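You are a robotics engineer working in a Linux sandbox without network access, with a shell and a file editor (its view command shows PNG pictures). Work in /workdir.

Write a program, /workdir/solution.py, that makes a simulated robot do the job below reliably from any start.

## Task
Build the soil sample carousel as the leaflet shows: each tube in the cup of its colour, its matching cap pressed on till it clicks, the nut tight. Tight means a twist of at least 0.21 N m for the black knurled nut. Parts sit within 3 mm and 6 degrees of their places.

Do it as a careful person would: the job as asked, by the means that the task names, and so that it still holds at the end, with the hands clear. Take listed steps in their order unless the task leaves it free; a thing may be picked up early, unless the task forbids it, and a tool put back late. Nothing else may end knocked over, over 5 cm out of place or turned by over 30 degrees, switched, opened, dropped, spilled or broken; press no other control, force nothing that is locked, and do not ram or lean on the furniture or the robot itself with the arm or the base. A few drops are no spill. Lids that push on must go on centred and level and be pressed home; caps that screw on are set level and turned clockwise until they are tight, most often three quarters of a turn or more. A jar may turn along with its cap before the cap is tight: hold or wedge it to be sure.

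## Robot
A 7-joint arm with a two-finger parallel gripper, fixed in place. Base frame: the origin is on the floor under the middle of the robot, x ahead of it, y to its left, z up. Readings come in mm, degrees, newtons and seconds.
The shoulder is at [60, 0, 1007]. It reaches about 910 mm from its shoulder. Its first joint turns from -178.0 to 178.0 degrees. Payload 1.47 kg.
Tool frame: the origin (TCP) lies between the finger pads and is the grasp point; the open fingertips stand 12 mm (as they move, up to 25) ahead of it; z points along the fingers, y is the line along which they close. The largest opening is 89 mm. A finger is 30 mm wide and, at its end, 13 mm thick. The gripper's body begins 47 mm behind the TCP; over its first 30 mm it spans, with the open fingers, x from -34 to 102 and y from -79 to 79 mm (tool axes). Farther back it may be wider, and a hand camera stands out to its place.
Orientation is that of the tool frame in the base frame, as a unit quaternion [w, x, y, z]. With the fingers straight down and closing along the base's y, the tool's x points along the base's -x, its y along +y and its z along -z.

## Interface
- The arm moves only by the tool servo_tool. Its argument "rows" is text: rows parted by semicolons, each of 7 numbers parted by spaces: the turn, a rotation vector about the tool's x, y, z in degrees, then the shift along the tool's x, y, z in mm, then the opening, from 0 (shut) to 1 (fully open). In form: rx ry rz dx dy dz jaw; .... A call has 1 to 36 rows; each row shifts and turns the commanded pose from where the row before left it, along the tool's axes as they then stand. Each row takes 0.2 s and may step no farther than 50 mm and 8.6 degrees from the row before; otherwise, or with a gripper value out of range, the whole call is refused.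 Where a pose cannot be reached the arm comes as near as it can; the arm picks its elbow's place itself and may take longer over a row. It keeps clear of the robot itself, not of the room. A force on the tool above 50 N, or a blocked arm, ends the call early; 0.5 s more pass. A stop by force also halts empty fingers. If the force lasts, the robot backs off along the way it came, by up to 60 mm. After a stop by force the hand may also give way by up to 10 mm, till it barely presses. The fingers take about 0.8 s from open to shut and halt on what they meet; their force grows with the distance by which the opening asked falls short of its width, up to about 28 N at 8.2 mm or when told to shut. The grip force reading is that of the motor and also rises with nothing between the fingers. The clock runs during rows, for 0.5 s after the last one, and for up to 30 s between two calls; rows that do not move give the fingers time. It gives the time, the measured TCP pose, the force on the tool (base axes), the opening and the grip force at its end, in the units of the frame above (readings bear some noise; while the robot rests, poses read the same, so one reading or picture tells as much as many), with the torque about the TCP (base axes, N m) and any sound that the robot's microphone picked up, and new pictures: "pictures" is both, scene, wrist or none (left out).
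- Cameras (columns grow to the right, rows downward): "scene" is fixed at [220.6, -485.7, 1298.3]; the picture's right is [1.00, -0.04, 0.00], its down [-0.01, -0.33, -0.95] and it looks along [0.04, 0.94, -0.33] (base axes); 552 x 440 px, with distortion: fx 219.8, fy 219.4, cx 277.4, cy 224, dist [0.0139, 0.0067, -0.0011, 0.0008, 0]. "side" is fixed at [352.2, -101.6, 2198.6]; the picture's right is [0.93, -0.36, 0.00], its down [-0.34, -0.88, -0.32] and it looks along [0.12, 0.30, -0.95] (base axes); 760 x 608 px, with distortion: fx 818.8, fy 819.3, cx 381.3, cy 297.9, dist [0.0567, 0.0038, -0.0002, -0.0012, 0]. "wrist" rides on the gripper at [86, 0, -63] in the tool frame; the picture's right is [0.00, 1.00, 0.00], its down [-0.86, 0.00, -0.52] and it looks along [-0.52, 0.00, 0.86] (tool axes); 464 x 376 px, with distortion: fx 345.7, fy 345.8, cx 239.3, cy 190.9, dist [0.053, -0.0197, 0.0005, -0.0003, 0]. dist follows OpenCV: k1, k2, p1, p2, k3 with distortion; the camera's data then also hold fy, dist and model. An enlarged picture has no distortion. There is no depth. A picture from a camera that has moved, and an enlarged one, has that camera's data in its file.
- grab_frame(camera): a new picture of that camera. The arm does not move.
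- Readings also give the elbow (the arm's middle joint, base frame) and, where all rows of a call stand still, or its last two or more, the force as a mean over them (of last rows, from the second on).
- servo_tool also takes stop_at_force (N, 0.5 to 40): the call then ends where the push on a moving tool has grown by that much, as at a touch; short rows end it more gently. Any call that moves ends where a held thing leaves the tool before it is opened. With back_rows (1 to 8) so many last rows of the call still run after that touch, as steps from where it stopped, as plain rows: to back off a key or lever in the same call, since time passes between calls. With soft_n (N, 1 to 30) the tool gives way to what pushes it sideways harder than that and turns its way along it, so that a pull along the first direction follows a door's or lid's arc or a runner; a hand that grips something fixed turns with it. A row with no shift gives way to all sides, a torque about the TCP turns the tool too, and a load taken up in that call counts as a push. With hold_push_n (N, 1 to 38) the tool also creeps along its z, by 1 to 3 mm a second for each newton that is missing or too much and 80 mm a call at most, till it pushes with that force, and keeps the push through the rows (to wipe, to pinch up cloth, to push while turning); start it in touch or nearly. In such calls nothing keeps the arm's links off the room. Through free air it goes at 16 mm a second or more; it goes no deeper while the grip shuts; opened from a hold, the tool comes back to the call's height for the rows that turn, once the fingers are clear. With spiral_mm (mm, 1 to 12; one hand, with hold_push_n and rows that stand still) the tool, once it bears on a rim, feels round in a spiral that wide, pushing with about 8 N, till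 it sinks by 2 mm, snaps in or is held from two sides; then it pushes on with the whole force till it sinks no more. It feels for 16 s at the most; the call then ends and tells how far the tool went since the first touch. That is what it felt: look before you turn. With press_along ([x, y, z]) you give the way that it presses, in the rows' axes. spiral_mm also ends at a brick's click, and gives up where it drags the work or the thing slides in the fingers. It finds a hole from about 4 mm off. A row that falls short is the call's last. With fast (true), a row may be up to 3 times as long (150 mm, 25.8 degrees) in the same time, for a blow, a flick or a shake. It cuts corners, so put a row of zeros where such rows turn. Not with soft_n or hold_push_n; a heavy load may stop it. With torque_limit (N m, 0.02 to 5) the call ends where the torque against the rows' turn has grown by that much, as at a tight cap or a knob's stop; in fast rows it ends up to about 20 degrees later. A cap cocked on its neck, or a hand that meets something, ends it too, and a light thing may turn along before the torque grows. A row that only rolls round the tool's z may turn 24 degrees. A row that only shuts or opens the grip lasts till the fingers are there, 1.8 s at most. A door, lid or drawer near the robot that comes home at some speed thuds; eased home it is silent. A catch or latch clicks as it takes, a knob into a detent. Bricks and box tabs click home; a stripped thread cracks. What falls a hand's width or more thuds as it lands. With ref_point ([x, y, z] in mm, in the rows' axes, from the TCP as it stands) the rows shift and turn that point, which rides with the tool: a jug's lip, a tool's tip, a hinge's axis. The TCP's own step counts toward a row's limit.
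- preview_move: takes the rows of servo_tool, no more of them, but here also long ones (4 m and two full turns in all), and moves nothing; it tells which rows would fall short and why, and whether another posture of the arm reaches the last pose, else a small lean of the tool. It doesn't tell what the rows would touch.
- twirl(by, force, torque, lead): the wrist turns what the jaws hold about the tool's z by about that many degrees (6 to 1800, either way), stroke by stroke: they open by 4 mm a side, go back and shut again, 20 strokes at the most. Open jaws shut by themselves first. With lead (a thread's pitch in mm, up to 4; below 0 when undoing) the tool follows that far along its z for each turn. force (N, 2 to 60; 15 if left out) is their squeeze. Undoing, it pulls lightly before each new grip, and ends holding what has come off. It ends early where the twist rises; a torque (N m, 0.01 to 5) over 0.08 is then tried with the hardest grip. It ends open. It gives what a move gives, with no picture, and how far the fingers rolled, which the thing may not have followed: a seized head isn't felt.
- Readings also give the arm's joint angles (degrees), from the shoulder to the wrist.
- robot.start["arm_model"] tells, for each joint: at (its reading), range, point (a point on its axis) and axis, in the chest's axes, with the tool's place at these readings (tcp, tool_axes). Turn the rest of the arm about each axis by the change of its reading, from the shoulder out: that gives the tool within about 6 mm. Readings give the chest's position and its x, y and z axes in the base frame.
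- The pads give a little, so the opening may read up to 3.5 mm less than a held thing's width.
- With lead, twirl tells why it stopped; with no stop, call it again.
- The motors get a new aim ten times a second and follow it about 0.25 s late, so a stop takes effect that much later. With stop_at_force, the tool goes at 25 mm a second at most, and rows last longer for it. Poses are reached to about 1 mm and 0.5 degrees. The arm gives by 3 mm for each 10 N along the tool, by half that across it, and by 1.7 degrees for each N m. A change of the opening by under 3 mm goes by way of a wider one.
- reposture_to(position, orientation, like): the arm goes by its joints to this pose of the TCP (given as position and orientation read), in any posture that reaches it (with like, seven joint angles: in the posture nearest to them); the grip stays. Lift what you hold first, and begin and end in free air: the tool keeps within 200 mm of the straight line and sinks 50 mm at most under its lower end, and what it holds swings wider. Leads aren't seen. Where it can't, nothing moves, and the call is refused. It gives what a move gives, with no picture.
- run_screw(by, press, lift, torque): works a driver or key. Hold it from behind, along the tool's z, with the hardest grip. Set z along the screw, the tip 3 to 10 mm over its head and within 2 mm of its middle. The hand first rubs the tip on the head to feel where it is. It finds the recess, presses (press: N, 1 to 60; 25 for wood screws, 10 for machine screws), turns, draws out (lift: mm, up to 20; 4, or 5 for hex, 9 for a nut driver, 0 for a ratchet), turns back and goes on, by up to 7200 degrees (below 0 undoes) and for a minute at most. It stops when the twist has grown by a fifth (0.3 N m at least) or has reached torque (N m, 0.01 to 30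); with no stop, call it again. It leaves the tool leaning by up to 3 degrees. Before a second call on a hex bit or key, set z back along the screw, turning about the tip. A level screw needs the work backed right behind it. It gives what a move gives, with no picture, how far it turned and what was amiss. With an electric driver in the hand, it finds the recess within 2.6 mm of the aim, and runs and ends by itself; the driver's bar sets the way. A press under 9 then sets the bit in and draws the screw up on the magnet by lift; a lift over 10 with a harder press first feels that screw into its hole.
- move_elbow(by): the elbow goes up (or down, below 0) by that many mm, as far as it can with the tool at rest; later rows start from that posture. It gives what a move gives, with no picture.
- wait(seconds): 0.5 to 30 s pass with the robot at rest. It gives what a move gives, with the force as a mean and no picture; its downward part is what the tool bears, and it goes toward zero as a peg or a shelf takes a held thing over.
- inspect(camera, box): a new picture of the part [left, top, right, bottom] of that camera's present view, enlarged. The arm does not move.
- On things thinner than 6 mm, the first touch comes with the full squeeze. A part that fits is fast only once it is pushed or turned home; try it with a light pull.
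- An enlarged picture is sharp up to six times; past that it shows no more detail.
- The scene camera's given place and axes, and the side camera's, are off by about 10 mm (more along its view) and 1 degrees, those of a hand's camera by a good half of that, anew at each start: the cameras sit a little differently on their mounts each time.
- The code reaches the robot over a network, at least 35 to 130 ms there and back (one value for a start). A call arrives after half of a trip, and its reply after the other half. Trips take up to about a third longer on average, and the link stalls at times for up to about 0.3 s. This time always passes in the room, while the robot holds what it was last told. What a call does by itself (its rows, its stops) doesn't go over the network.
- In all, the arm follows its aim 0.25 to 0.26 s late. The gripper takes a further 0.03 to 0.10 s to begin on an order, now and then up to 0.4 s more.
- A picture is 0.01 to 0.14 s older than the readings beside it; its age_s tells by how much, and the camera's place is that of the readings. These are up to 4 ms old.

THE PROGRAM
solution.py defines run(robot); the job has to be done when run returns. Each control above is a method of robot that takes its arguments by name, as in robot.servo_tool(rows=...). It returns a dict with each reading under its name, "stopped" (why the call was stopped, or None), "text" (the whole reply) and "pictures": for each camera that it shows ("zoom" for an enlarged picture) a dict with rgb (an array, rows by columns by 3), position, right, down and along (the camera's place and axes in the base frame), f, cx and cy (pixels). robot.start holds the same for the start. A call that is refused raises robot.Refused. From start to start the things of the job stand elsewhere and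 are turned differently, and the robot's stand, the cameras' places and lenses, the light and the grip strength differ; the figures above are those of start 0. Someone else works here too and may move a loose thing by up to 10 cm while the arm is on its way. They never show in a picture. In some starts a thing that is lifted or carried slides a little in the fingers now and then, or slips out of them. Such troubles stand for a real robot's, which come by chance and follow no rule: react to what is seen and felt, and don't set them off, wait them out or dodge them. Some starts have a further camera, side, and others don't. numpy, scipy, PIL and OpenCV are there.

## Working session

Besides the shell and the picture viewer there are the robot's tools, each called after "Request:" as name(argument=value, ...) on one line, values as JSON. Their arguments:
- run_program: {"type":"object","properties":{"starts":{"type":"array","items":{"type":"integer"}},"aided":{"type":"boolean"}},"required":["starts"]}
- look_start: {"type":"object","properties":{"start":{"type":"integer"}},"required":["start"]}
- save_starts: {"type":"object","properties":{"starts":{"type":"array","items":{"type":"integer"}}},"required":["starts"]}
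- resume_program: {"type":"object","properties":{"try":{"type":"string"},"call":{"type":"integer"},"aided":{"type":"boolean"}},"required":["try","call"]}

Start 0 reads:
clock: 0.0
position: [140.2, 424.1, 1122.8]
orientation: [0.0, 0.0, 1.0, 0.0]
contact_force: [0.4, 0.8, -0.8]
wrist_torque: [0.0, 0.02, 0.05]
opening: 88.9
finger_force: 0.0
joint angles: [78.5, -8.2, 0.7, 100.2, 0.1, 88.0, -100.8]
elbow: [60.4, 10.3, 1303.5]
chest position: [0.1, -0.1, 1007.1]
chest axes: [[1.0, 0.0, 0.0], [0.0, 1.0, 0.0], [0.0, 0.0, 1.0]]
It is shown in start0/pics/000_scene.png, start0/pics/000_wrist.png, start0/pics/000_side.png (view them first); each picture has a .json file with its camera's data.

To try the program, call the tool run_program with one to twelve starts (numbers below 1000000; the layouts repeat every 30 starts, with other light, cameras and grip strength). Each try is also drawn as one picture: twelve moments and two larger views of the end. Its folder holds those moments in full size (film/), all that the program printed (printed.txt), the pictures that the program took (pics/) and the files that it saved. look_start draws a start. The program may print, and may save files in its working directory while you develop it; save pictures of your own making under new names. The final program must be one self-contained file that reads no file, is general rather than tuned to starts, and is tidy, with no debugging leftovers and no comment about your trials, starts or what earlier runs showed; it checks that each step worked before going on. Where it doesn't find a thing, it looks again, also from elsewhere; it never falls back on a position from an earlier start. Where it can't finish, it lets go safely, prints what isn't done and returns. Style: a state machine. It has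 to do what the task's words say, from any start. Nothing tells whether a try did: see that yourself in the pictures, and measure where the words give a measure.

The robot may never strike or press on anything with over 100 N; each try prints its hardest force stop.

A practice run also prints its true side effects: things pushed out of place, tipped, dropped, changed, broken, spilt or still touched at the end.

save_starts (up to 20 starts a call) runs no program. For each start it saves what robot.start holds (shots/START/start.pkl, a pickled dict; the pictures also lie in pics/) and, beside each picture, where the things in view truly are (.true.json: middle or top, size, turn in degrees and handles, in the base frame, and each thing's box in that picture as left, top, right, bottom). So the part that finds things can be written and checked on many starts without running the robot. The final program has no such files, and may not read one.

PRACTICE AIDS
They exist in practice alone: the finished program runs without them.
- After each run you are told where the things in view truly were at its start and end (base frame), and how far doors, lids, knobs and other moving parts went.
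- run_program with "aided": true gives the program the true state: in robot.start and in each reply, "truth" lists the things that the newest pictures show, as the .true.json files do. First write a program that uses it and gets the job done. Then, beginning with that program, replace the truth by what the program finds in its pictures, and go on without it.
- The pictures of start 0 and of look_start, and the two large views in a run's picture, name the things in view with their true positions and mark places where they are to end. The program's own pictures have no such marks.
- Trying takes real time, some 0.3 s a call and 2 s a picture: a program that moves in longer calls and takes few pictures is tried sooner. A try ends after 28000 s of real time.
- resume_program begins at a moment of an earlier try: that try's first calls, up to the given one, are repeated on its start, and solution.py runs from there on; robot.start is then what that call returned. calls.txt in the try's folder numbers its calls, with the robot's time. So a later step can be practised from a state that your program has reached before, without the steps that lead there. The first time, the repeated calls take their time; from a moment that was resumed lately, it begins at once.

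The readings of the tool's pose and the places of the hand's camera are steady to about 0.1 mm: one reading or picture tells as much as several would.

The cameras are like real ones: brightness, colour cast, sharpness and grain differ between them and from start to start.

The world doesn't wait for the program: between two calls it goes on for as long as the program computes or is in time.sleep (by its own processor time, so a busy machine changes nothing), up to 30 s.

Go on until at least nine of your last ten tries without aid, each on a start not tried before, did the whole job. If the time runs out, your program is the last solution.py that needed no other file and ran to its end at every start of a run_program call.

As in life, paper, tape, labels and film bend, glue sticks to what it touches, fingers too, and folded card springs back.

```bash
cd /workdir; ls -laR . | head -50; for f in start0/pics/*.json; do echo $f; cat $f; echo; done; nproc; free -g; python3 -V; python3 -c "import cv2, scipy, numpy; print(cv2.__version__, scipy.__version__, numpy.__version__)"
```

```text
.:
total 16
drwxr-xr-x  4 agent agent 4096 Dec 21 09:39 .
drwxr-xr-x 22 root  root  4096 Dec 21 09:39 ..
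drwxr-xr-x  2 agent agent 4096 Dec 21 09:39 pics
drwxr-xr-x  3 agent agent 4096 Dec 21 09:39 start0

./pics:
total 8
drwxr-xr-x 2 agent agent 4096 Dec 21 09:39 .
drwxr-xr-x 4 agent agent 4096 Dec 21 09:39 ..

./start0:
total 12
drwxr-xr-x 3 agent agent 4096 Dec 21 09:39 .
drwxr-xr-x 4 agent agent 4096 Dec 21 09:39 ..
drwxr-xr-x 2 agent agent 4096 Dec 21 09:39 pics

./start0/pics:
total 1084
drwxr-xr-x 2 agent agent   4096 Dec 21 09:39 .
drwxr-xr-x 3 agent agent   4096 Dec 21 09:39 ..
-rw-r--r-- 1 agent agent    275 Jan  1  1970 000_scene.json
-rw-r--r-- 1 agent agent 287000 Jan  1  1970 000_scene.png
-rw-r--r-- 1 agent agent    275 Jan  1  1970 000_side.json
-rw-r--r-- 1 agent agent 567176 Jan  1  1970 000_side.png
-rw-r--r-- 1 agent agent    272 Jan  1  1970 000_wrist.json
-rw-r--r-- 1 agent agent 226981 Jan  1  1970 000_wrist.png
start0/pics/000_scene.json
{"position": [220.6, -485.7, 1298.3], "right": [0.9991, -0.0432, 0.0], "down": [-0.0141, -0.3264, -0.9451], "along": [0.0408, 0.9442, -0.3267], "f": 219.8, "cx": 277.4, "cy": 224.0, "fy": 219.4, "dist": [0.0139, 0.0067, -0.0011, 0.0008, 0], "model": "radial", "age_s": 0.032}
start0/pics/000_side.json
{"position": [352.2, -101.6, 2198.6], "right": [0.9314, -0.3641, 0.0], "down": [-0.3446, -0.8814, -0.323], "along": [0.1176, 0.3008, -0.9464], "f": 818.8, "cx": 381.3, "cy": 297.9, "fy": 819.3, "dist": [0.0567, 0.0038, -0.0002, -0.0012, 0], "model": "radial", "age_s": 0.015}
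start0/pics/000_wrist.json
{"position": [54.5, 424.7, 1186.9], "right": [0.0011, 1.0, -0.0015], "down": [0.8566, -0.0002, 0.5161], "along": [0.5161, -0.0017, -0.8566], "f": 345.7, "cx": 239.3, "cy": 190.9, "fy": 345.8, "dist": [0.053, -0.0197, 0.0005, -0.0003, 0], "model": "radial", "age_s": 0.023}
2
               total        used        free      shared  buff/cache   available
Mem:               3           0           3           0           0           3
Swap:              0           0           0
Python 3.13.15
4.12.0 1.16.1 2.3.5
```

View /workdir/start0/pics/000_scene.png

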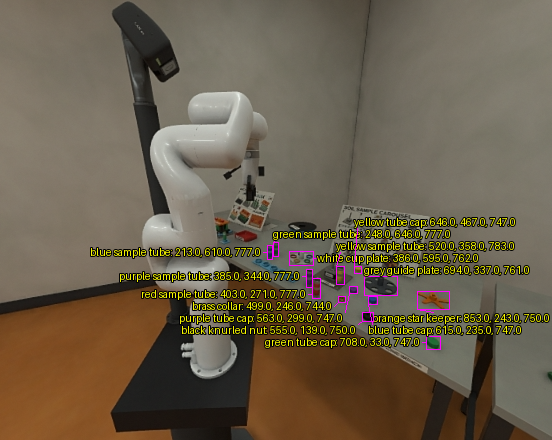

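View /workdir/start0/pics/000_wrist.png

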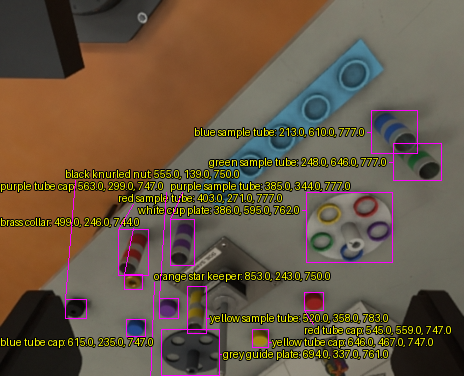

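View /workdir/start0/pics/000_side.png

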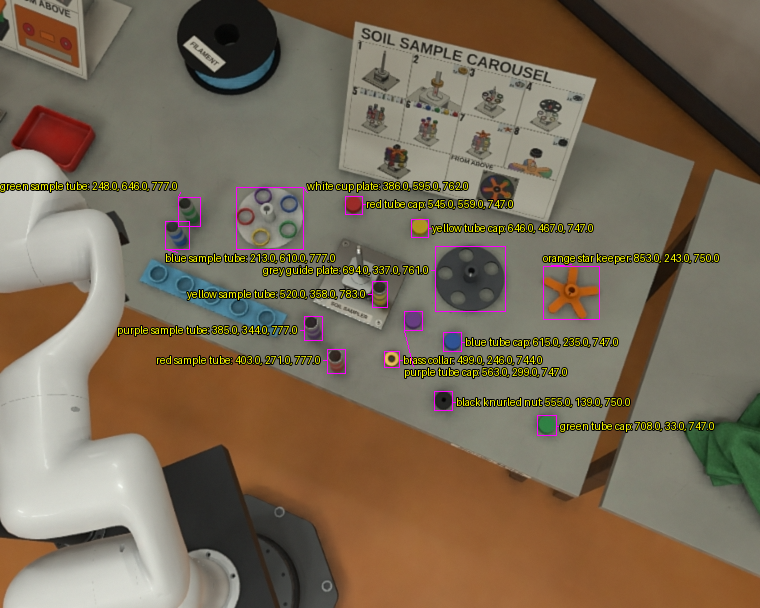

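Request:
save_starts(starts=[0,1,2,3,4,5,6,7,8,9,10,11,12,13,14])

```text
shots/0: start.pkl, pics/000_scene.true.json, pics/000_wrist.true.json, pics/000_side.true.json
shots/1: start.pkl, pics/000_scene.true.json, pics/000_wrist.true.json, pics/000_side.true.json
shots/2: start.pkl, pics/000_scene.true.json, pics/000_wrist.true.json, pics/000_side.true.json
shots/3: start.pkl, pics/000_scene.true.json, pics/000_wrist.true.json, pics/000_side.true.json
shots/4: start.pkl, pics/000_scene.true.json, pics/000_wrist.true.json, pics/000_side.true.json
shots/5: start.pkl, pics/000_scene.true.json, pics/000_wrist.true.json, pics/000_side.true.json
shots/6: start.pkl, pics/000_scene.true.json, pics/000_wrist.true.json, pics/000_side.true.json
shots/7: start.pkl, pics/000_scene.true.json, pics/000_wrist.true.json, pics/000_side.true.json
shots/8: start.pkl, pics/000_scene.true.json, pics/000_wrist.true.json, pics/000_side.true.json
shots/9: start.pkl, pics/000_scene.true.json, pics/000_wrist.true.json, pics/000_side.true.json
shots/10: start.pkl, pics/000_scene.true.json, pics/000_wrist.true.json, pics/000_side.true.json
shots/11: start.pkl, pics/000_scene.true.json, pics/000_wrist.true.json, pics/000_side.true.json
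shots/12: start.pkl, pics/000_scene.true.json, pics/000_wrist.true.json, pics/000_side.true.json
shots/13: start.pkl, pics/000_scene.true.json, pics/000_wrist.true.json, pics/000_side.true.json
shots/14: start.pkl, pics/000_scene.true.json, pics/000_wrist.true.json, pics/000_side.true.json
```

Request:
look_start(start=1)

```text
clock: 0.0
position: [398.6, 293.4, 1189.9]
orientation: [0.0, 0.0, 1.0, 0.0]
contact_force: [0.0, 0.2, 0.4]
wrist_torque: [-0.02, -0.02, -0.04]
opening: 88.7
finger_force: 0.1
joint angles: [39.8, -0.8, 1.1, 80.7, 0.0, 100.1, -139.1]
elbow: [99.4, 31.2, 1300.5]
chest position: [-0.1, -0.2, 1007.0]
chest axes: [[1.0, 0.0, 0.0], [0.0, 1.0, 0.0], [0.0, 0.0, 1.0]]
pictures: runs/002_start1/pics/000_scene.png, runs/002_start1/pics/000_wrist.png, runs/002_start1/pics/000_side.png
```

Request:
save_starts(starts=[15,16,17,18,19])

```text
shots/15: start.pkl, pics/000_scene.true.json, pics/000_wrist.true.json, pics/000_side.true.json
shots/16: start.pkl, pics/000_scene.true.json, pics/000_wrist.true.json, pics/000_side.true.json
shots/17: start.pkl, pics/000_scene.true.json, pics/000_wrist.true.json, pics/000_side.true.json
shots/18: start.pkl, pics/000_scene.true.json, pics/000_wrist.true.json, pics/000_side.true.json
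shots/19: start.pkl, pics/000_scene.true.json, pics/000_wrist.true.json, pics/000_side.true.json
```

```bash
cd /workdir; ls -R shots/0; cat shots/0/pics/000_side.true.json; python3 -c "
import pickle
s=pickle.load(open('shots/0/start.pkl','rb'))
for k,v in s.items():
    if k!='pictures': print(k, v)
for k,v in s['pictures'].items(): print(k, {a:(b if a!='rgb' else b.shape) for a,b in v.items()})
"
```

```text
shots/0:
pics
start.pkl

shots/0/pics:
000_scene.json
000_scene.png
000_scene.true.json
000_side.json
000_side.png
000_side.true.json
000_wrist.json
000_wrist.png
000_wrist.true.json
{"time_s": 0.0, "things": [{"name": "brass collar", "centre": [499.0, 246.0, 744.0], "size": [28.0, 28.0, 9.0], "yaw": -73.0, "tilt": 0, "foot_top_z": [740.0, 749.0], "box": [384, 351, 399, 367]}, {"name": "white cup plate", "centre": [386.0, 595.0, 762.0], "size": [128.0, 128.0, 44.0], "yaw": -112.0, "tilt": 0, "foot_top_z": [740.0, 784.0], "box": [236, 187, 303, 249]}, {"name": "grey guide plate", "centre": [694.0, 337.0, 761.0], "size": [130.0, 130.0, 42.0], "yaw": -124.0, "tilt": 0, "foot_top_z": [740.0, 782.0], "box": [435, 246, 505, 311]}, {"name": "orange star keeper", "centre": [853.0, 243.0, 750.0], "size": [103.0, 99.0, 20.0], "yaw": -142.0, "tilt": 0, "foot_top_z": [740.0, 760.0], "box": [543, 266, 599, 319]}, {"name": "red sample tube", "centre": [403.0, 271.0, 777.0], "size": [26.0, 26.0, 75.0], "yaw": -142.0, "tilt": 0, "foot_top_z": [740.0, 815.0], "box": [327, 349, 345, 373]}, {"name": "yellow sample tube", "centre": [520.0, 358.0, 783.0], "size": [26.0, 26.0, 75.0], "yaw": 5.0, "tilt": 0, "foot_top_z": [746.0, 821.0], "box": [372, 281, 387, 307]}, {"name": "green sample tube", "centre": [248.0, 646.0, 777.0], "size": [26.0, 26.0, 75.0], "yaw": -167.0, "tilt": 0, "foot_top_z":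 [740.0, 815.0], "box": [178, 197, 200, 226]}, {"name": "blue sample tube", "centre": [213.0, 610.0, 777.0], "size": [26.0, 26.0, 75.0], "yaw": -71.0, "tilt": 0, "foot_top_z": [740.0, 815.0], "box": [165, 221, 189, 249]}, {"name": "purple sample tube", "centre": [385.0, 344.0, 777.0], "size": [26.0, 26.0, 75.0], "yaw": 92.0, "tilt": 0, "foot_top_z": [740.0, 815.0], "box": [304, 316, 322, 340]}, {"name": "red tube cap", "centre": [545.0, 559.0, 747.0], "size": [32.0, 32.0, 14.0], "yaw": -15.0, "tilt": 0, "foot_top_z": [740.0, 754.0], "box": [345, 196, 362, 214]}, {"name": "yellow tube cap", "centre": [646.0, 467.0, 747.0], "size": [32.0, 32.0, 14.0], "yaw": -116.0, "tilt": 0, "foot_top_z": [740.0, 754.0], "box": [411, 219, 428, 237]}, {"name": "green tube cap", "centre": [708.0, 33.0, 747.0], "size": [32.0, 32.0, 14.0], "yaw": -120.0, "tilt": 0, "foot_top_z": [740.0, 754.0], "box": [537, 415, 556, 435]}, {"name": "blue tube cap", "centre": [615.0, 235.0, 747.0], "size": [32.0, 32.0, 14.0], "yaw": 176.0, "tilt": 0, "foot_top_z": [740.0, 754.0], "box": [443, 332, 461, 351]}, {"name": "purple tube cap", "centre": [563.0, 299.0, 747.0], "size": [32.0, 32.0, 14.0], "yaw": -3.0, "tilt": 0, "foot_top_z": [740.0, 754.0], "box": [404, 311, 422, 330]}, {"name": "black knurled nut", "centre": [555.0, 139.0, 750.0], "size": [32.0, 32.0, 20.0], "yaw": 157.0, "tilt": 0, "foot_top_z": [740.0, 760.0], "box": [434, 391, 452, 410]}]}stopped None
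text clock: 0.0
position: [140.2, 424.1, 1122.8]
orientation: [0.0, 0.0, 1.0, 0.0]
contact_force: [0.4, 0.8, -0.8]
wrist_torque: [0.0, 0.02, 0.05]
opening: 88.9
finger_force: 0.0
joint angles: [78.5, -8.2, 0.7, 100.2, 0.1, 88.0, -100.8]
elbow: [60.4, 10.3, 1303.5]
chest position: [0.1, -0.1, 1007.1]
chest axes: [[1.0, 0.0, 0.0], [0.0, 1.0, 0.0], [0.0, 0.0, 1.0]]
clock 0.0
position [140.2, 424.1, 1122.8]
orientation [0.0, 0.0, 1.0, 0.0]
contact_force [0.4, 0.8, -0.8]
wrist_torque [0.0, 0.02, 0.05]
opening 88.9
finger_force 0.0
joint angles [78.5, -8.2, 0.7, 100.2, 0.1, 88.0, -100.8]
elbow [60.4, 10.3, 1303.5]
chest position [0.1, -0.1, 1007.1]
chest axes [[1.0, 0.0, 0.0], [0.0, 1.0, 0.0], [0.0, 0.0, 1.0]]
arm_model {'at': [78.5, -8.15, 0.73, 100.19, 0.1, 87.96, -100.77], 'range': [[-175.0, 175.0], [-116.0, 118.0], [-175.0, 175.0], [-3.0, 181.0], [-175.0, 175.0], [-95.0, 178.0], [-175.0, 175.0]], 'point': [[60.0, 0.0, 0.0], [60.0, 0.0, 0.0], [51.7, -40.7, 290.0], [61.4, 10.3, 297.5], [125.8, 349.3, 362.7], [125.8, 349.3, 362.7], [140.0, 424.0, 265.7]], 'axis': [[0.0, 0.0, 1.0], [-0.9799, 0.1993, 0.0], [-0.0283, -0.139, 0.9899], [-0.9824, 0.187, -0.0018], [0.1869, 0.9817, -0.0356], [-0.9824, 0.187, -0.0001], [0.0001, 0.0, -1.0]], 'slides': [False, False, False, False, False, False, False], 'tcp': [140.1, 424.0, 115.9], 'tool_axes': [[-1.0, 0.0001, -0.0001], [0.0001, 1.0, 0.0], [0.0001, 0.0, -1.0]]}
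scene {'position': array([ 220.6, -485.7, 1298.3]), 'right': array([ 0.9991, -0.0432,  0.    ]), 'down': array([-0.0141, -0.3264, -0.9451]), 'along': array([ 0.0408,  0.9442, -0.3267]), 'f': 219.8, 'cx': 277.4, 'cy': 224.0, 'fy': 219.4, 'dist': array([ 0.0139,  0.0067, -0.0011,  0.0008,  0.    ]), 'model': 'radial', 'age_s': 0.032, 'rgb': (440, 552, 3)}
wrist {'position': array([  54.5,  424.7, 1186.9]), 'right': array([ 0.0011,  1.    , -0.0015]), 'down': array([ 8.566e-01, -2.000e-04,  5.161e-01]), 'along': array([ 0.5161, -0.0017, -0.8566]), 'f': 345.7, 'cx': 239.3, 'cy': 190.9, 'fy': 345.8, 'dist': array([ 0.053 , -0.0197,  0.0005, -0.0003,  0.    ]), 'model': 'radial', 'age_s': 0.023, 'rgb': (376, 464, 3)}
side {'position': array([ 352.2, -101.6, 2198.6]), 'right': array([ 0.9314, -0.3641,  0.    ]), 'down': array([-0.3446, -0.8814, -0.323 ]), 'along': array([ 0.1176,  0.3008, -0.9464]), 'f': 818.8, 'cx': 381.3, 'cy': 297.9, 'fy': 819.3, 'dist': array([ 0.0567,  0.0038, -0.0002, -0.0012,  0.    ]), 'model': 'radial', 'age_s': 0.015, 'rgb': (608, 760, 3)}
```

View /workdir/runs/002_start1/pics/000_side.png

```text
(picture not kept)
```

```bash
cd /workdir; cat > solution.py <<'E'
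def run(robot):
    for box in ([335,15,600,225],[345,35,475,135],[465,50,595,150],[335,85,465,185],[450,115,580,225],[305,230,415,335],[230,180,310,255],[430,240,510,315],[535,260,605,325],[135,250,295,345]):
        r=robot.inspect(camera='side',box=box)
        print(r['text'], {k:(v if k!='rgb' else v.shape) for k,v in r['pictures']['zoom'].items()})
E
python3 - <<'E'
import pickle, numpy as np, cv2
ims=[]
for i in range(20):
    s=pickle.load(open(f'/workdir/shots/{i}/start.pkl','rb'))
    print(i, s['position'], s['orientation'], s['chest position'], s['joint angles'], s['arm_model']['point'][0])
    for k,v in s['pictures'].items(): print('    ',k, v['rgb'].shape, v['position'], v['along'], v['f'])
    ims.append(s['pictures']['side']['rgb'])
for j in range(0,20,4):
    m=np.vstack([np.hstack(ims[j:j+2]),np.hstack(ims[j+2:j+4])])
    cv2.imwrite(f'/workdir/pics/side_{j}.png',m[...,::-1])
E
```

```text
0 [140.2, 424.1, 1122.8] [0.0, 0.0, 1.0, 0.0] [0.1, -0.1, 1007.1] [78.5, -8.2, 0.7, 100.2, 0.1, 88.0, -100.8] [60.0, 0.0, 0.0]
     scene (440, 552, 3) [ 220.6 -485.7 1298.3] [ 0.0408  0.9442 -0.3267] 219.8
     wrist (376, 464, 3) [  54.5  424.7 1186.9] [ 0.5161 -0.0017 -0.8566] 345.7
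     side (608, 760, 3) [ 352.2 -101.6 2198.6] [ 0.1176  0.3008 -0.9464] 818.8
1 [398.6, 293.4, 1189.9] [0.0, 0.0, 1.0, 0.0] [-0.1, -0.2, 1007.0] [39.8, -0.8, 1.1, 80.7, 0.0, 100.1, -139.1] [60.0, 0.0, 0.0]
     scene (440, 552, 3) [ 401.9 -636.2 1457.3] [ 0.1247  0.9104 -0.3945] 287.0
     wrist (376, 464, 3) [ 313.2  293.6 1254. ] [ 5.173e-01 -1.000e-04 -8.559e-01] 345.7
     side (608, 760, 3) [ 422.   570.4 1859.5] [-0.0642 -0.2092 -0.9758] 708.3
2 [386.2, -78.1, 1186.8] [0.0, 0.0, 1.0, 0.0] [-0.1, 0.1, 1006.8] [-27.0, -23.1, 9.5, 102.6, 3.8, 100.2, 162.4] [60.0, 0.0, 0.0]
     scene (440, 552, 3) [  59.2  647.1 1291.7] [ 0.609  -0.1961 -0.7685] 181.6
     wrist (376, 464, 3) [ 300.3  -77.3 1250.7] [ 5.169e-01 -4.000e-04 -8.560e-01] 345.7
     side (608, 760, 3) [ 428.4   14.7 1897.2] [ 0.0731  0.2158 -0.9737] 679.5
3 [389.0, -44.2, 1143.8] [0.001, 0.0, 1.0, -0.001] [-0.1, -0.0, 1007.0] [65.5, -44.8, -42.0, 110.6, -29.2, 103.9, -154.7] [60.0, 0.0, 0.0]
     scene (440, 552, 3) [  59.8  646.6 1452.3] [ 0.652  -0.2274 -0.7233] 242.1
     wrist (376, 464, 3) [ 303.2  -44.6 1207.1] [ 0.5182 -0.0016 -0.8553] 345.7
     side (608, 760, 3) [ 320.7  173.5 1872. ] [ 0.1267  0.1577 -0.9793] 713.0
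4 [246.2, 391.9, 1206.4] [0.0, 0.0, 1.0, 0.0] [-0.1, -0.1, 1007.1] [64.0, -2.2, 0.6, 79.5, 0.0, 102.8, -115.4] [60.0, 0.0, 0.0]
     scene (440, 552, 3) [ 404.8 -637.7 1295.3] [ 0.3185  0.8086 -0.4948] 240.0
     wrist (376, 464, 3) [ 159.5  391.4 1270. ] [ 5.174e-01  1.000e-04 -8.557e-01] 345.7
     side (608, 760, 3) [ 275.6  582.3 1934.4] [ 0.0758 -0.2186 -0.9729] 557.3
5 [388.7, 48.3, 1198.9] [0.0, 0.0, 1.0, 0.0] [-0.0, 0.1, 1006.8] [66.1, -31.2, -35.7, 99.2, -18.4, 106.2, -150.8] [60.0, 0.0, 0.0]
     scene (440, 552, 3) [  55.3  642.7 1451.1] [ 0.3526 -0.4815 -0.8024] 181.6
     wrist (376, 464, 3) [ 302.4   49.1 1262.5] [ 0.5162  0.002  -0.8565] 345.7
     side (608, 760, 3) [  65.2  282.5 1900.8] [ 0.3165  0.0965 -0.9437] 753.5
6 [452.8, 95.3, 1148.8] [0.0, 0.0, 1.0, 0.0] [-0.0, -0.0, 1006.9] [100.9, -36.8, -57.4, 97.8, -31.1, 102.2, -137.7] [60.0, 0.0, 0.0]
     scene (440, 552, 3) [ 399.9  493.1 1449.8] [-0.0068 -0.4615 -0.8871] 181.6
     wrist (376, 464, 3) [ 366.7   94.6 1212.3] [ 0.5179  0.0012 -0.8554] 345.7
     side (608, 760, 3) [ 490.9  357.1 1889.3] [-0.0319 -0.1473 -0.9886] 569.1
7 [380.2, 322.2, 1139.2] [0.0, 0.0, 1.0, 0.0] [-0.0, -0.0, 1007.2] [44.2, -3.0, 0.9, 92.0, 0.0, 91.0, -134.9] [60.0, 0.0, 0.0]
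     scene (440, 552, 3) [ 401.5 -486.4 1456.7] [ 0.0948  0.8959 -0.4341] 228.4
     wrist (376, 464, 3) [ 293.2  322.1 1202.7] [ 5.171e-01 -5.000e-04 -8.560e-01] 345.7
     side (608, 760, 3) [ 805.3  261.5 2169.9] [-0.2989  0.047  -0.9531] 786.6
8 [391.3, 8.9, 1124.4] [0.001, 0.0, 1.0, -0.001] [-0.0, 0.0, 1007.0] [69.4, -43.6, -41.2, 114.9, -27.5, 99.5, -147.9] [60.0, 0.0, 0.0]
     scene (440, 552, 3) [ 221.9  489.6 1292.5] [ 0.1261 -0.6878 -0.7149] 181.6
     wrist (376, 464, 3) [ 305.6    8.1 1188.3] [ 0.5192 -0.0018 -0.8547] 345.7
     side (608, 760, 3) [ 504.5  -90.9 1854.7] [-0.0122  0.2756 -0.9612] 634.6
9 [416.1, 170.3, 1117.9] [0.0, 0.0, 1.0, 0.0] [-0.1, -0.1, 1007.2] [76.0, -21.4, -39.9, 107.6, -13.5, 89.2, -141.7] [60.0, 0.0, 0.0]
     scene (440, 552, 3) [ 223.1  642.2 1450.7] [ 0.2046 -0.513  -0.8336] 242.2
     wrist (376, 464, 3) [ 330.7  170.4 1181.6] [ 0.5163  0.0009 -0.8565] 345.7
     side (608, 760, 3) [ 586.3   17.1 1859.4] [-0.0564  0.3082 -0.9496] 594.8
10 [451.8, 196.0, 1136.2] [0.0, 0.0, 1.0, 0.0] [-0.1, -0.0, 1007.0] [36.4, -6.4, -9.0, 96.1, -1.0, 90.2, -152.6] [60.0, 0.0, 0.0]
     scene (440, 552, 3) [ 396.2  642.2 1450.9] [-0.25   -0.5139 -0.8206] 215.1
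     wrist (376, 464, 3) [ 362.7  195.4 1198. ] [ 5.179e-01 -3.000e-04 -8.554e-01] 345.7
     side (608, 760, 3) [ 403.2  436.9 1933.9] [ 0.0109 -0.1868 -0.9823] 610.0
11 [287.7, 141.2, 1196.5] [0.0, 0.0, 1.0, 0.0] [0.1, -0.1, 1007.1] [59.6, -35.8, -15.2, 108.5, -9.2, 106.2, -135.4] [60.0, 0.0, 0.0]
     scene (440, 552, 3) [ 402.3 -638.3 1294. ] [ 0.1523  0.7758 -0.6123] 193.6
     wrist (376, 464, 3) [ 201.9  141.8 1259.9] [ 5.169e-01 -1.000e-04 -8.560e-01] 345.7
     side (608, 760, 3) [ 293.  -199.2 1848.6] [ 0.2344  0.103  -0.9667] 574.3
12 [-18.4, 435.1, 1153.9] [0.0, 0.0, 1.0, 0.0] [0.2, 0.4, 1007.0] [99.3, -4.6, 0.8, 91.3, 0.1, 93.3, -79.9] [60.0, 0.0, 0.0]
     scene (440, 552, 3) [  50.2  644.3 1449.3] [ 0.0159 -0.3761 -0.9264] 223.7
     wrist (376, 464, 3) [-104.5  434.3 1217.5] [ 0.5165  0.     -0.8563] 345.7
     side (608, 760, 3) [ 125.7  324.9 1928.7] [ 0.2408  0.0766 -0.9675] 782.2
13 [383.5, -289.7, 1200.0] [0.0, -0.001, 1.0, 0.0] [-0.1, 0.0, 1007.0] [0.3, -3.7, -39.7, 81.2, -2.4, 101.6, 140.1] [60.0, 0.0, 0.0]
     scene (440, 552, 3) [ 231.5 -644.3 1295.4] [ 0.7629  0.3808 -0.5224] 218.1
     wrist (376, 464, 3) [ 296.6 -290.1 1263.8] [ 5.175e-01 -1.000e-04 -8.557e-01] 345.7
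     side (608, 760, 3) [ 360.8   60.6 1830.1] [ 0.0829 -0.2212 -0.9717] 647.3
14 [397.6, 8.0, 1148.6] [0.0, 0.0, 1.0, 0.0] [-0.1, 0.1, 1007.1] [61.8, -36.3, -38.3, 109.7, -21.9, 99.6, -154.5] [60.0, 0.0, 0.0]
     scene (440, 552, 3) [  55.6  650.9 1289.3] [ 0.3709  0.0582 -0.9268] 181.6
     wrist (376, 464, 3) [ 312.1    7.6 1212.2] [ 5.166e-01  5.000e-04 -8.562e-01] 345.7
     side (608, 760, 3) [ 103.7  212.9 1927.2] [ 0.1896  0.1305 -0.9731] 603.5
15 [316.3, 337.9, 1201.0] [0.0, 0.0, 1.0, 0.0] [0.3, -0.1, 1007.1] [52.2, -4.8, 0.6, 83.2, 0.1, 101.5, -127.2] [60.0, 0.0, 0.0]
     scene (440, 552, 3) [  52.4  642.7 1450.3] [ 0.16   -0.4814 -0.8618] 188.3
     wrist (376, 464, 3) [ 230.4  338.3 1264.8] [ 0.5172 -0.0014 -0.8558] 345.7
     side (608, 760, 3) [ 622.1  327.6 1914.7] [-0.1859 -0.0294 -0.9821] 558.1
16 [406.6, -63.8, 1129.7] [0.0, 0.0, 1.0, 0.0] [-0.2, 0.1, 1006.8] [-29.6, -23.9, 14.3, 112.5, 5.7, 90.7, 163.5] [60.0, 0.0, 0.0]
     scene (440, 552, 3) [ 228.5  496.5 1291.2] [ 0.5627 -0.2293 -0.7942] 181.6
     wrist (376, 464, 3) [ 320.8  -64.7 1193.6] [ 0.516   0.0011 -0.8566] 345.7
     side (608, 760, 3) [ 189.3  200.2 1898.6] [ 0.259  -0.0438 -0.9649] 808.8
17 [491.4, -205.9, 1156.9] [0.0, 0.0, 1.0, 0.0] [0.0, -0.0, 1006.9] [-12.1, 3.0, -14.1, 82.1, 0.7, 95.0, 153.9] [60.0, 0.0, 0.0]
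     scene (440, 552, 3) [  60.   495.  1453.1] [ 0.6639 -0.3253 -0.6733] 220.4
     wrist (376, 464, 3) [ 404.5 -205.4 1220.7] [ 5.169e-01 -7.000e-04 -8.561e-01] 345.7
     side (608, 760, 3) [ 294.9  138.  1856.9] [ 0.0848 -0.1796 -0.9801] 635.0
18 [400.6, 183.1, 1164.4] [0.0, 0.0, 1.0, 0.0] [-0.1, -0.1, 1007.0] [71.8, -18.6, -33.8, 99.4, -10.3, 96.2, -141.7] [60.0, 0.0, 0.0]
     scene (440, 552, 3) [  60.7  644.4 1294.2] [ 0.7098 -0.3683 -0.6005] 222.5
     wrist (376, 464, 3) [ 314.9  182.6 1228. ] [ 0.518  -0.     -0.8554] 345.7
     side (608, 760, 3) [ 815.7  231.8 1834.8] [-0.3056  0.0711 -0.9495] 570.4
19 [52.6, 398.9, 1126.3] [0.0, 0.0, 1.0, 0.0] [-0.0, -0.0, 1007.0] [90.6, -14.3, 0.4, 105.7, 0.1, 88.6, -89.0] [60.0, 0.0, 0.0]
     scene (440, 552, 3) [ 219.2  496.4 1448.6] [-0.0587 -0.242  -0.9685] 206.5
     wrist (376, 464, 3) [ -34.3  398.9 1189.8] [ 0.5166 -0.     -0.8562] 345.7
     side (608, 760, 3) [ 378.6   65.5 1878.7] [ 0.0218  0.3285 -0.9442] 649.7
```

Request:
run_program(starts=[0], aided=true)

```text
start 0: the program ran to its end; ended at 2 s after 10 calls; force stops 0; side effects: none; picture: runs/004_start0/film.png
truly, at the start (base frame, mm): brass collar middle [499.0, 246.0, 744.0], turned -73.0 degrees; white cup plate middle [386.0, 595.0, 762.0], turned -112.0 degrees; grey guide plate middle [694.0, 337.0, 761.0], turned -124.0 degrees; orange star keeper middle [853.0, 243.0, 750.0], turned -142.0 degrees; red sample tube middle [403.0, 271.0, 777.0], turned -142.0 degrees; yellow sample tube middle [520.0, 358.0, 783.0], turned 5.0 degrees; green sample tube middle [248.0, 646.0, 777.0], turned -167.0 degrees; blue sample tube middle [213.0, 610.0, 777.0], turned -71.0 degrees; purple sample tube middle [385.0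, 344.0, 777.0], turned 92.0 degrees; red tube cap middle [545.0, 559.0, 747.0], turned -15.0 degrees; yellow tube cap middle [646.0, 467.0, 747.0], turned -116.0 degrees; green tube cap middle [708.0, 33.0, 747.0], turned -120.0 degrees; blue tube cap middle [615.0, 235.0, 747.0], turned 176.0 degrees; purple tube cap middle [563.0, 299.0, 747.0], turned -3.0 degrees; black knurled nut middle [555.0, 139.0, 750.0], turned 157.0 degrees
truly, at the end (base frame, mm): brass collar middle [499.0, 246.0, 744.0], turned -73.0 degrees; white cup plate middle [386.0, 595.0, 762.0], turned -112.0 degrees; grey guide plate middle [694.0, 337.0, 761.0], turned -124.0 degrees; orange star keeper middle [853.0, 243.0, 750.0], turned -142.0 degrees; red sample tube middle [403.0, 271.0, 777.0], turned -142.0 degrees; yellow sample tube middle [520.0, 358.0, 783.0], turned 5.0 degrees; green sample tube middle [248.0, 646.0, 777.0], turned -167.0 degrees; blue sample tube middle [213.0, 610.0, 777.0], turned -71.0 degrees; purple sample tube middle [385.0, 344.0, 777.0], turned 92.0 degrees; red tube cap middle [545.0, 559.0, 747.0], turned -15.0 degrees; yellow tube cap middle [646.0, 467.0, 747.0], turned -116.0 degrees; green tube cap middle [708.0, 33.0, 747.0], turned -120.0 degrees; blue tube cap middle [615.0, 235.0, 747.0], turned 176.0 degrees; purple tube cap middle [563.0, 299.0, 747.0], turned -3.0 degrees; black knurled nut middle [555.0, 139.0, 750.0], turned 157.0 degrees
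 'cx': 211.8, 'cy': 1544.9, 'age_s': 0.028, 'rgb': (607, 760, 3)}
5.88 times; it has an f, cx and cy of its own {'position': array([ 352.2, -101.6, 2198.6]), 'right': array([ 0.9314, -0.3641,  0.    ]), 'down': array([-0.3446, -0.8814, -0.323 ]), 'along': array([ 0.1176,  0.3008, -0.9464]), 'f': 4810.5, 'cx': -489.9, 'cy': 1458.8, 'age_s': 0.032, 'rgb': (607, 760, 3)}
5.85 times; it has an f, cx and cy of its own {'position': array([ 352.2, -101.6, 2198.6]), 'right': array([ 0.9314, -0.3641,  0.    ]), 'down': array([-0.3446, -0.8814, -0.323 ]), 'along': array([ 0.1176,  0.3008, -0.9464]), 'f': 4792.4, 'cx': 270.6, 'cy': 1253.0, 'age_s': 0.015, 'rgb': (607, 760, 3)}
5.53 times; it has an f, cx and cy of its own {'position': array([ 352.2, -101.6, 2198.6]), 'right': array([ 0.9314, -0.3641,  0.    ]), 'down': array([-0.3446, -0.8814, -0.323 ]), 'along': array([ 0.1176,  0.3008, -0.9464]), 'f': 4531.8, 'cx': -358.0, 'cy': 1008.4, 'age_s': 0.032, 'rgb': (607, 760, 3)}
5.78 times; it has an f, cx and cy of its own {'position': array([ 352.2, -101.6, 2198.6]), 'right': array([ 0.9314, -0.3641,  0.    ]), 'down': array([-0.3446, -0.8814, -0.323 ]), 'along': array([ 0.1176,  0.3008, -0.9464]), 'f': 4732.6, 'cx': 502.9, 'cy': 392.1, 'age_s': 0.029, 'rgb': (607, 760, 3)}
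8.10 times; it has an f, cx and cy of its own {'position': array([ 352.2, -101.6, 2198.6]), 'right': array([ 0.9314, -0.3641,  0.    ]), 'down': array([-0.3446, -0.8814, -0.323 ]), 'along': array([ 0.1176,  0.3008, -0.9464]), 'f': 6634.8, 'cx': 1279.4, 'cy': 952.9, 'age_s': 0.036, 'rgb': (607, 760, 3)}
8.09 times; it has an f, cx and cy of its own {'position': array([ 352.2, -101.6, 2198.6]), 'right': array([ 0.9314, -0.3641,  0.    ]), 'down': array([-0.3446, -0.8814, -0.323 ]), 'along': array([ 0.1176,  0.3008, -0.9464]), 'f': 6627.6, 'cx': -337.7, 'cy': 468.0, 'age_s': 0.019, 'rgb': (607, 760, 3)}
9.35 times; it has an f, cx and cy of its own {'position': array([ 352.2, -101.6, 2198.6]), 'right': array([ 0.9314, -0.3641,  0.    ]), 'down': array([-0.3446, -0.8814, -0.323 ]), 'along': array([ 0.1176,  0.3008, -0.9464]), 'f': 7651.7, 'cx': -1379.3, 'cy': 353.6, 'age_s': 0.026, 'rgb': (607, 760, 3)}
4.79 times; it has an f, cx and cy of its own {'position': array([ 352.2, -101.6, 2198.6]), 'right': array([ 0.9314, -0.3641,  0.    ]), 'down': array([-0.3446, -0.8814, -0.323 ]), 'along': array([ 0.1176,  0.3008, -0.9464]), 'f': 3924.6, 'cx': 1173.1, 'cy': 305.0, 'age_s': 0.033, 'rgb': (607, 760, 3)}
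```

```bash
cd /workdir; ls -R runs/004_start0; cat runs/004_start0/calls.txt
```

```text
runs/004_start0:
calls.txt
film
film.png
pics
printed.txt
solution.py

runs/004_start0/film:
00_0s.png
01_0s.png
02_0s.png
03_0s.png
04_0s.png
05_0s.png
06_2s.png
07_2s.png
08_2s.png
09_2s.png
10_2s.png
11_2s.png

runs/004_start0/pics:
000_scene.json
000_scene.png
000_side.json
000_side.png
000_wrist.json
000_wrist.png
001_zoom.json
001_zoom.png
002_zoom.json
002_zoom.png
003_zoom.json
003_zoom.png
004_zoom.json
004_zoom.png
005_zoom.json
005_zoom.png
006_zoom.json
006_zoom.png
007_zoom.json
007_zoom.png
008_zoom.json
008_zoom.png
009_zoom.json
009_zoom.png
010_zoom.json
010_zoom.png
1 0.2 s inspect
2 0.3 s inspect
3 0.5 s inspect
4 0.6 s inspect
5 0.8 s inspect
6 0.9 s inspect
7 1.0 s inspect
8 1.2 s inspect
9 1.3 s inspect
10 1.4 s inspect
```

View /workdir/runs/004_start0/film.png

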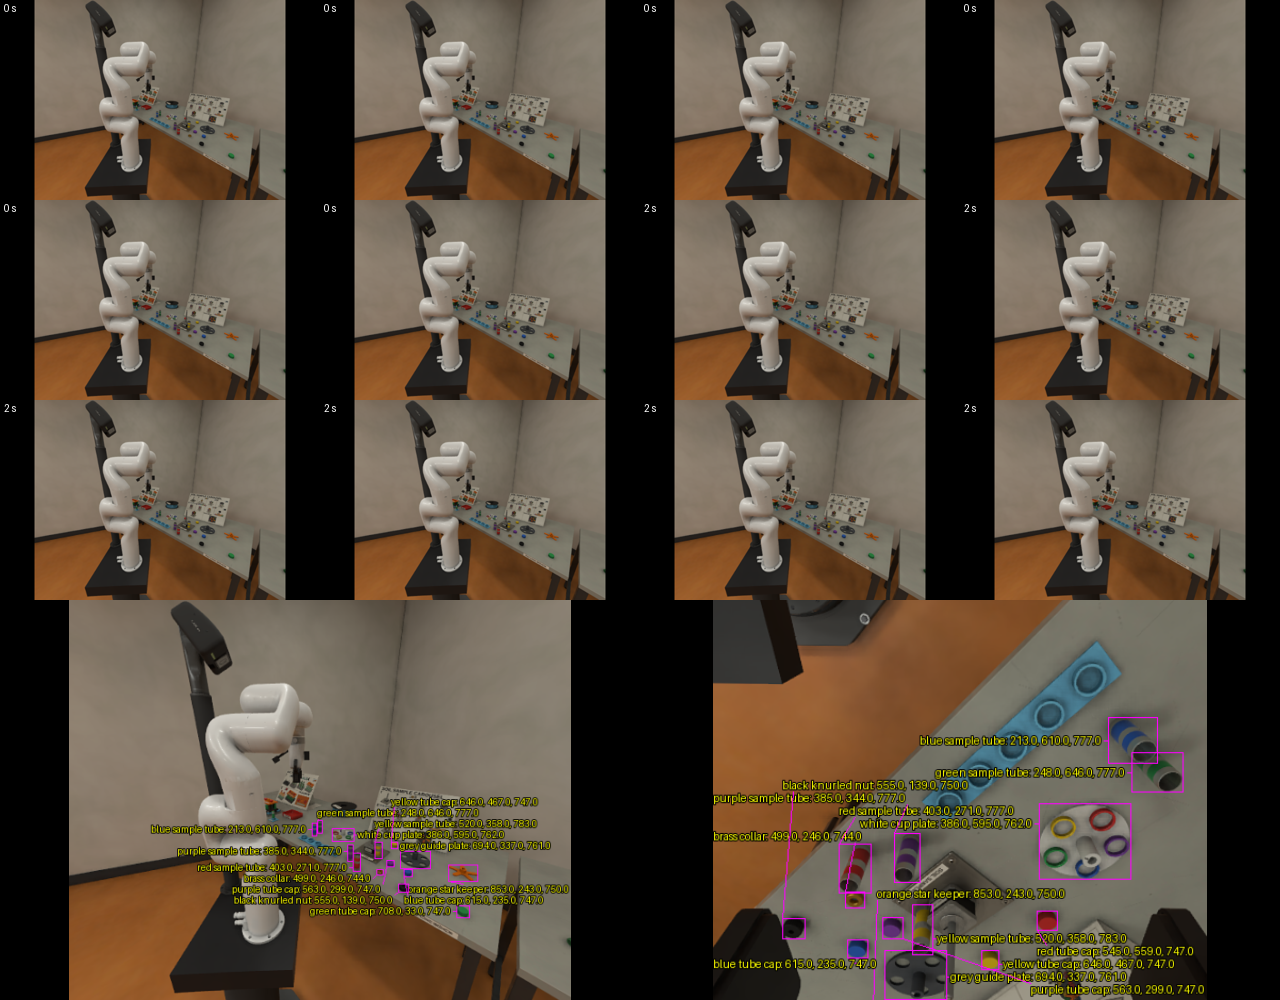

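View /workdir/runs/004_start0/pics/001_zoom.png

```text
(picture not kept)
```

View /workdir/runs/004_start0/pics/002_zoom.png

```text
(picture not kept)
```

View /workdir/runs/004_start0/pics/003_zoom.png

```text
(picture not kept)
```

View /workdir/runs/004_start0/pics/004_zoom.png

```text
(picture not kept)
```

View /workdir/runs/004_start0/pics/005_zoom.png

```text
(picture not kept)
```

View /workdir/runs/004_start0/pics/006_zoom.png

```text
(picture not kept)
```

View /workdir/runs/004_start0/pics/007_zoom.png

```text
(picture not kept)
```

View /workdir/runs/004_start0/pics/008_zoom.png

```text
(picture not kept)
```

View /workdir/runs/004_start0/pics/009_zoom.png

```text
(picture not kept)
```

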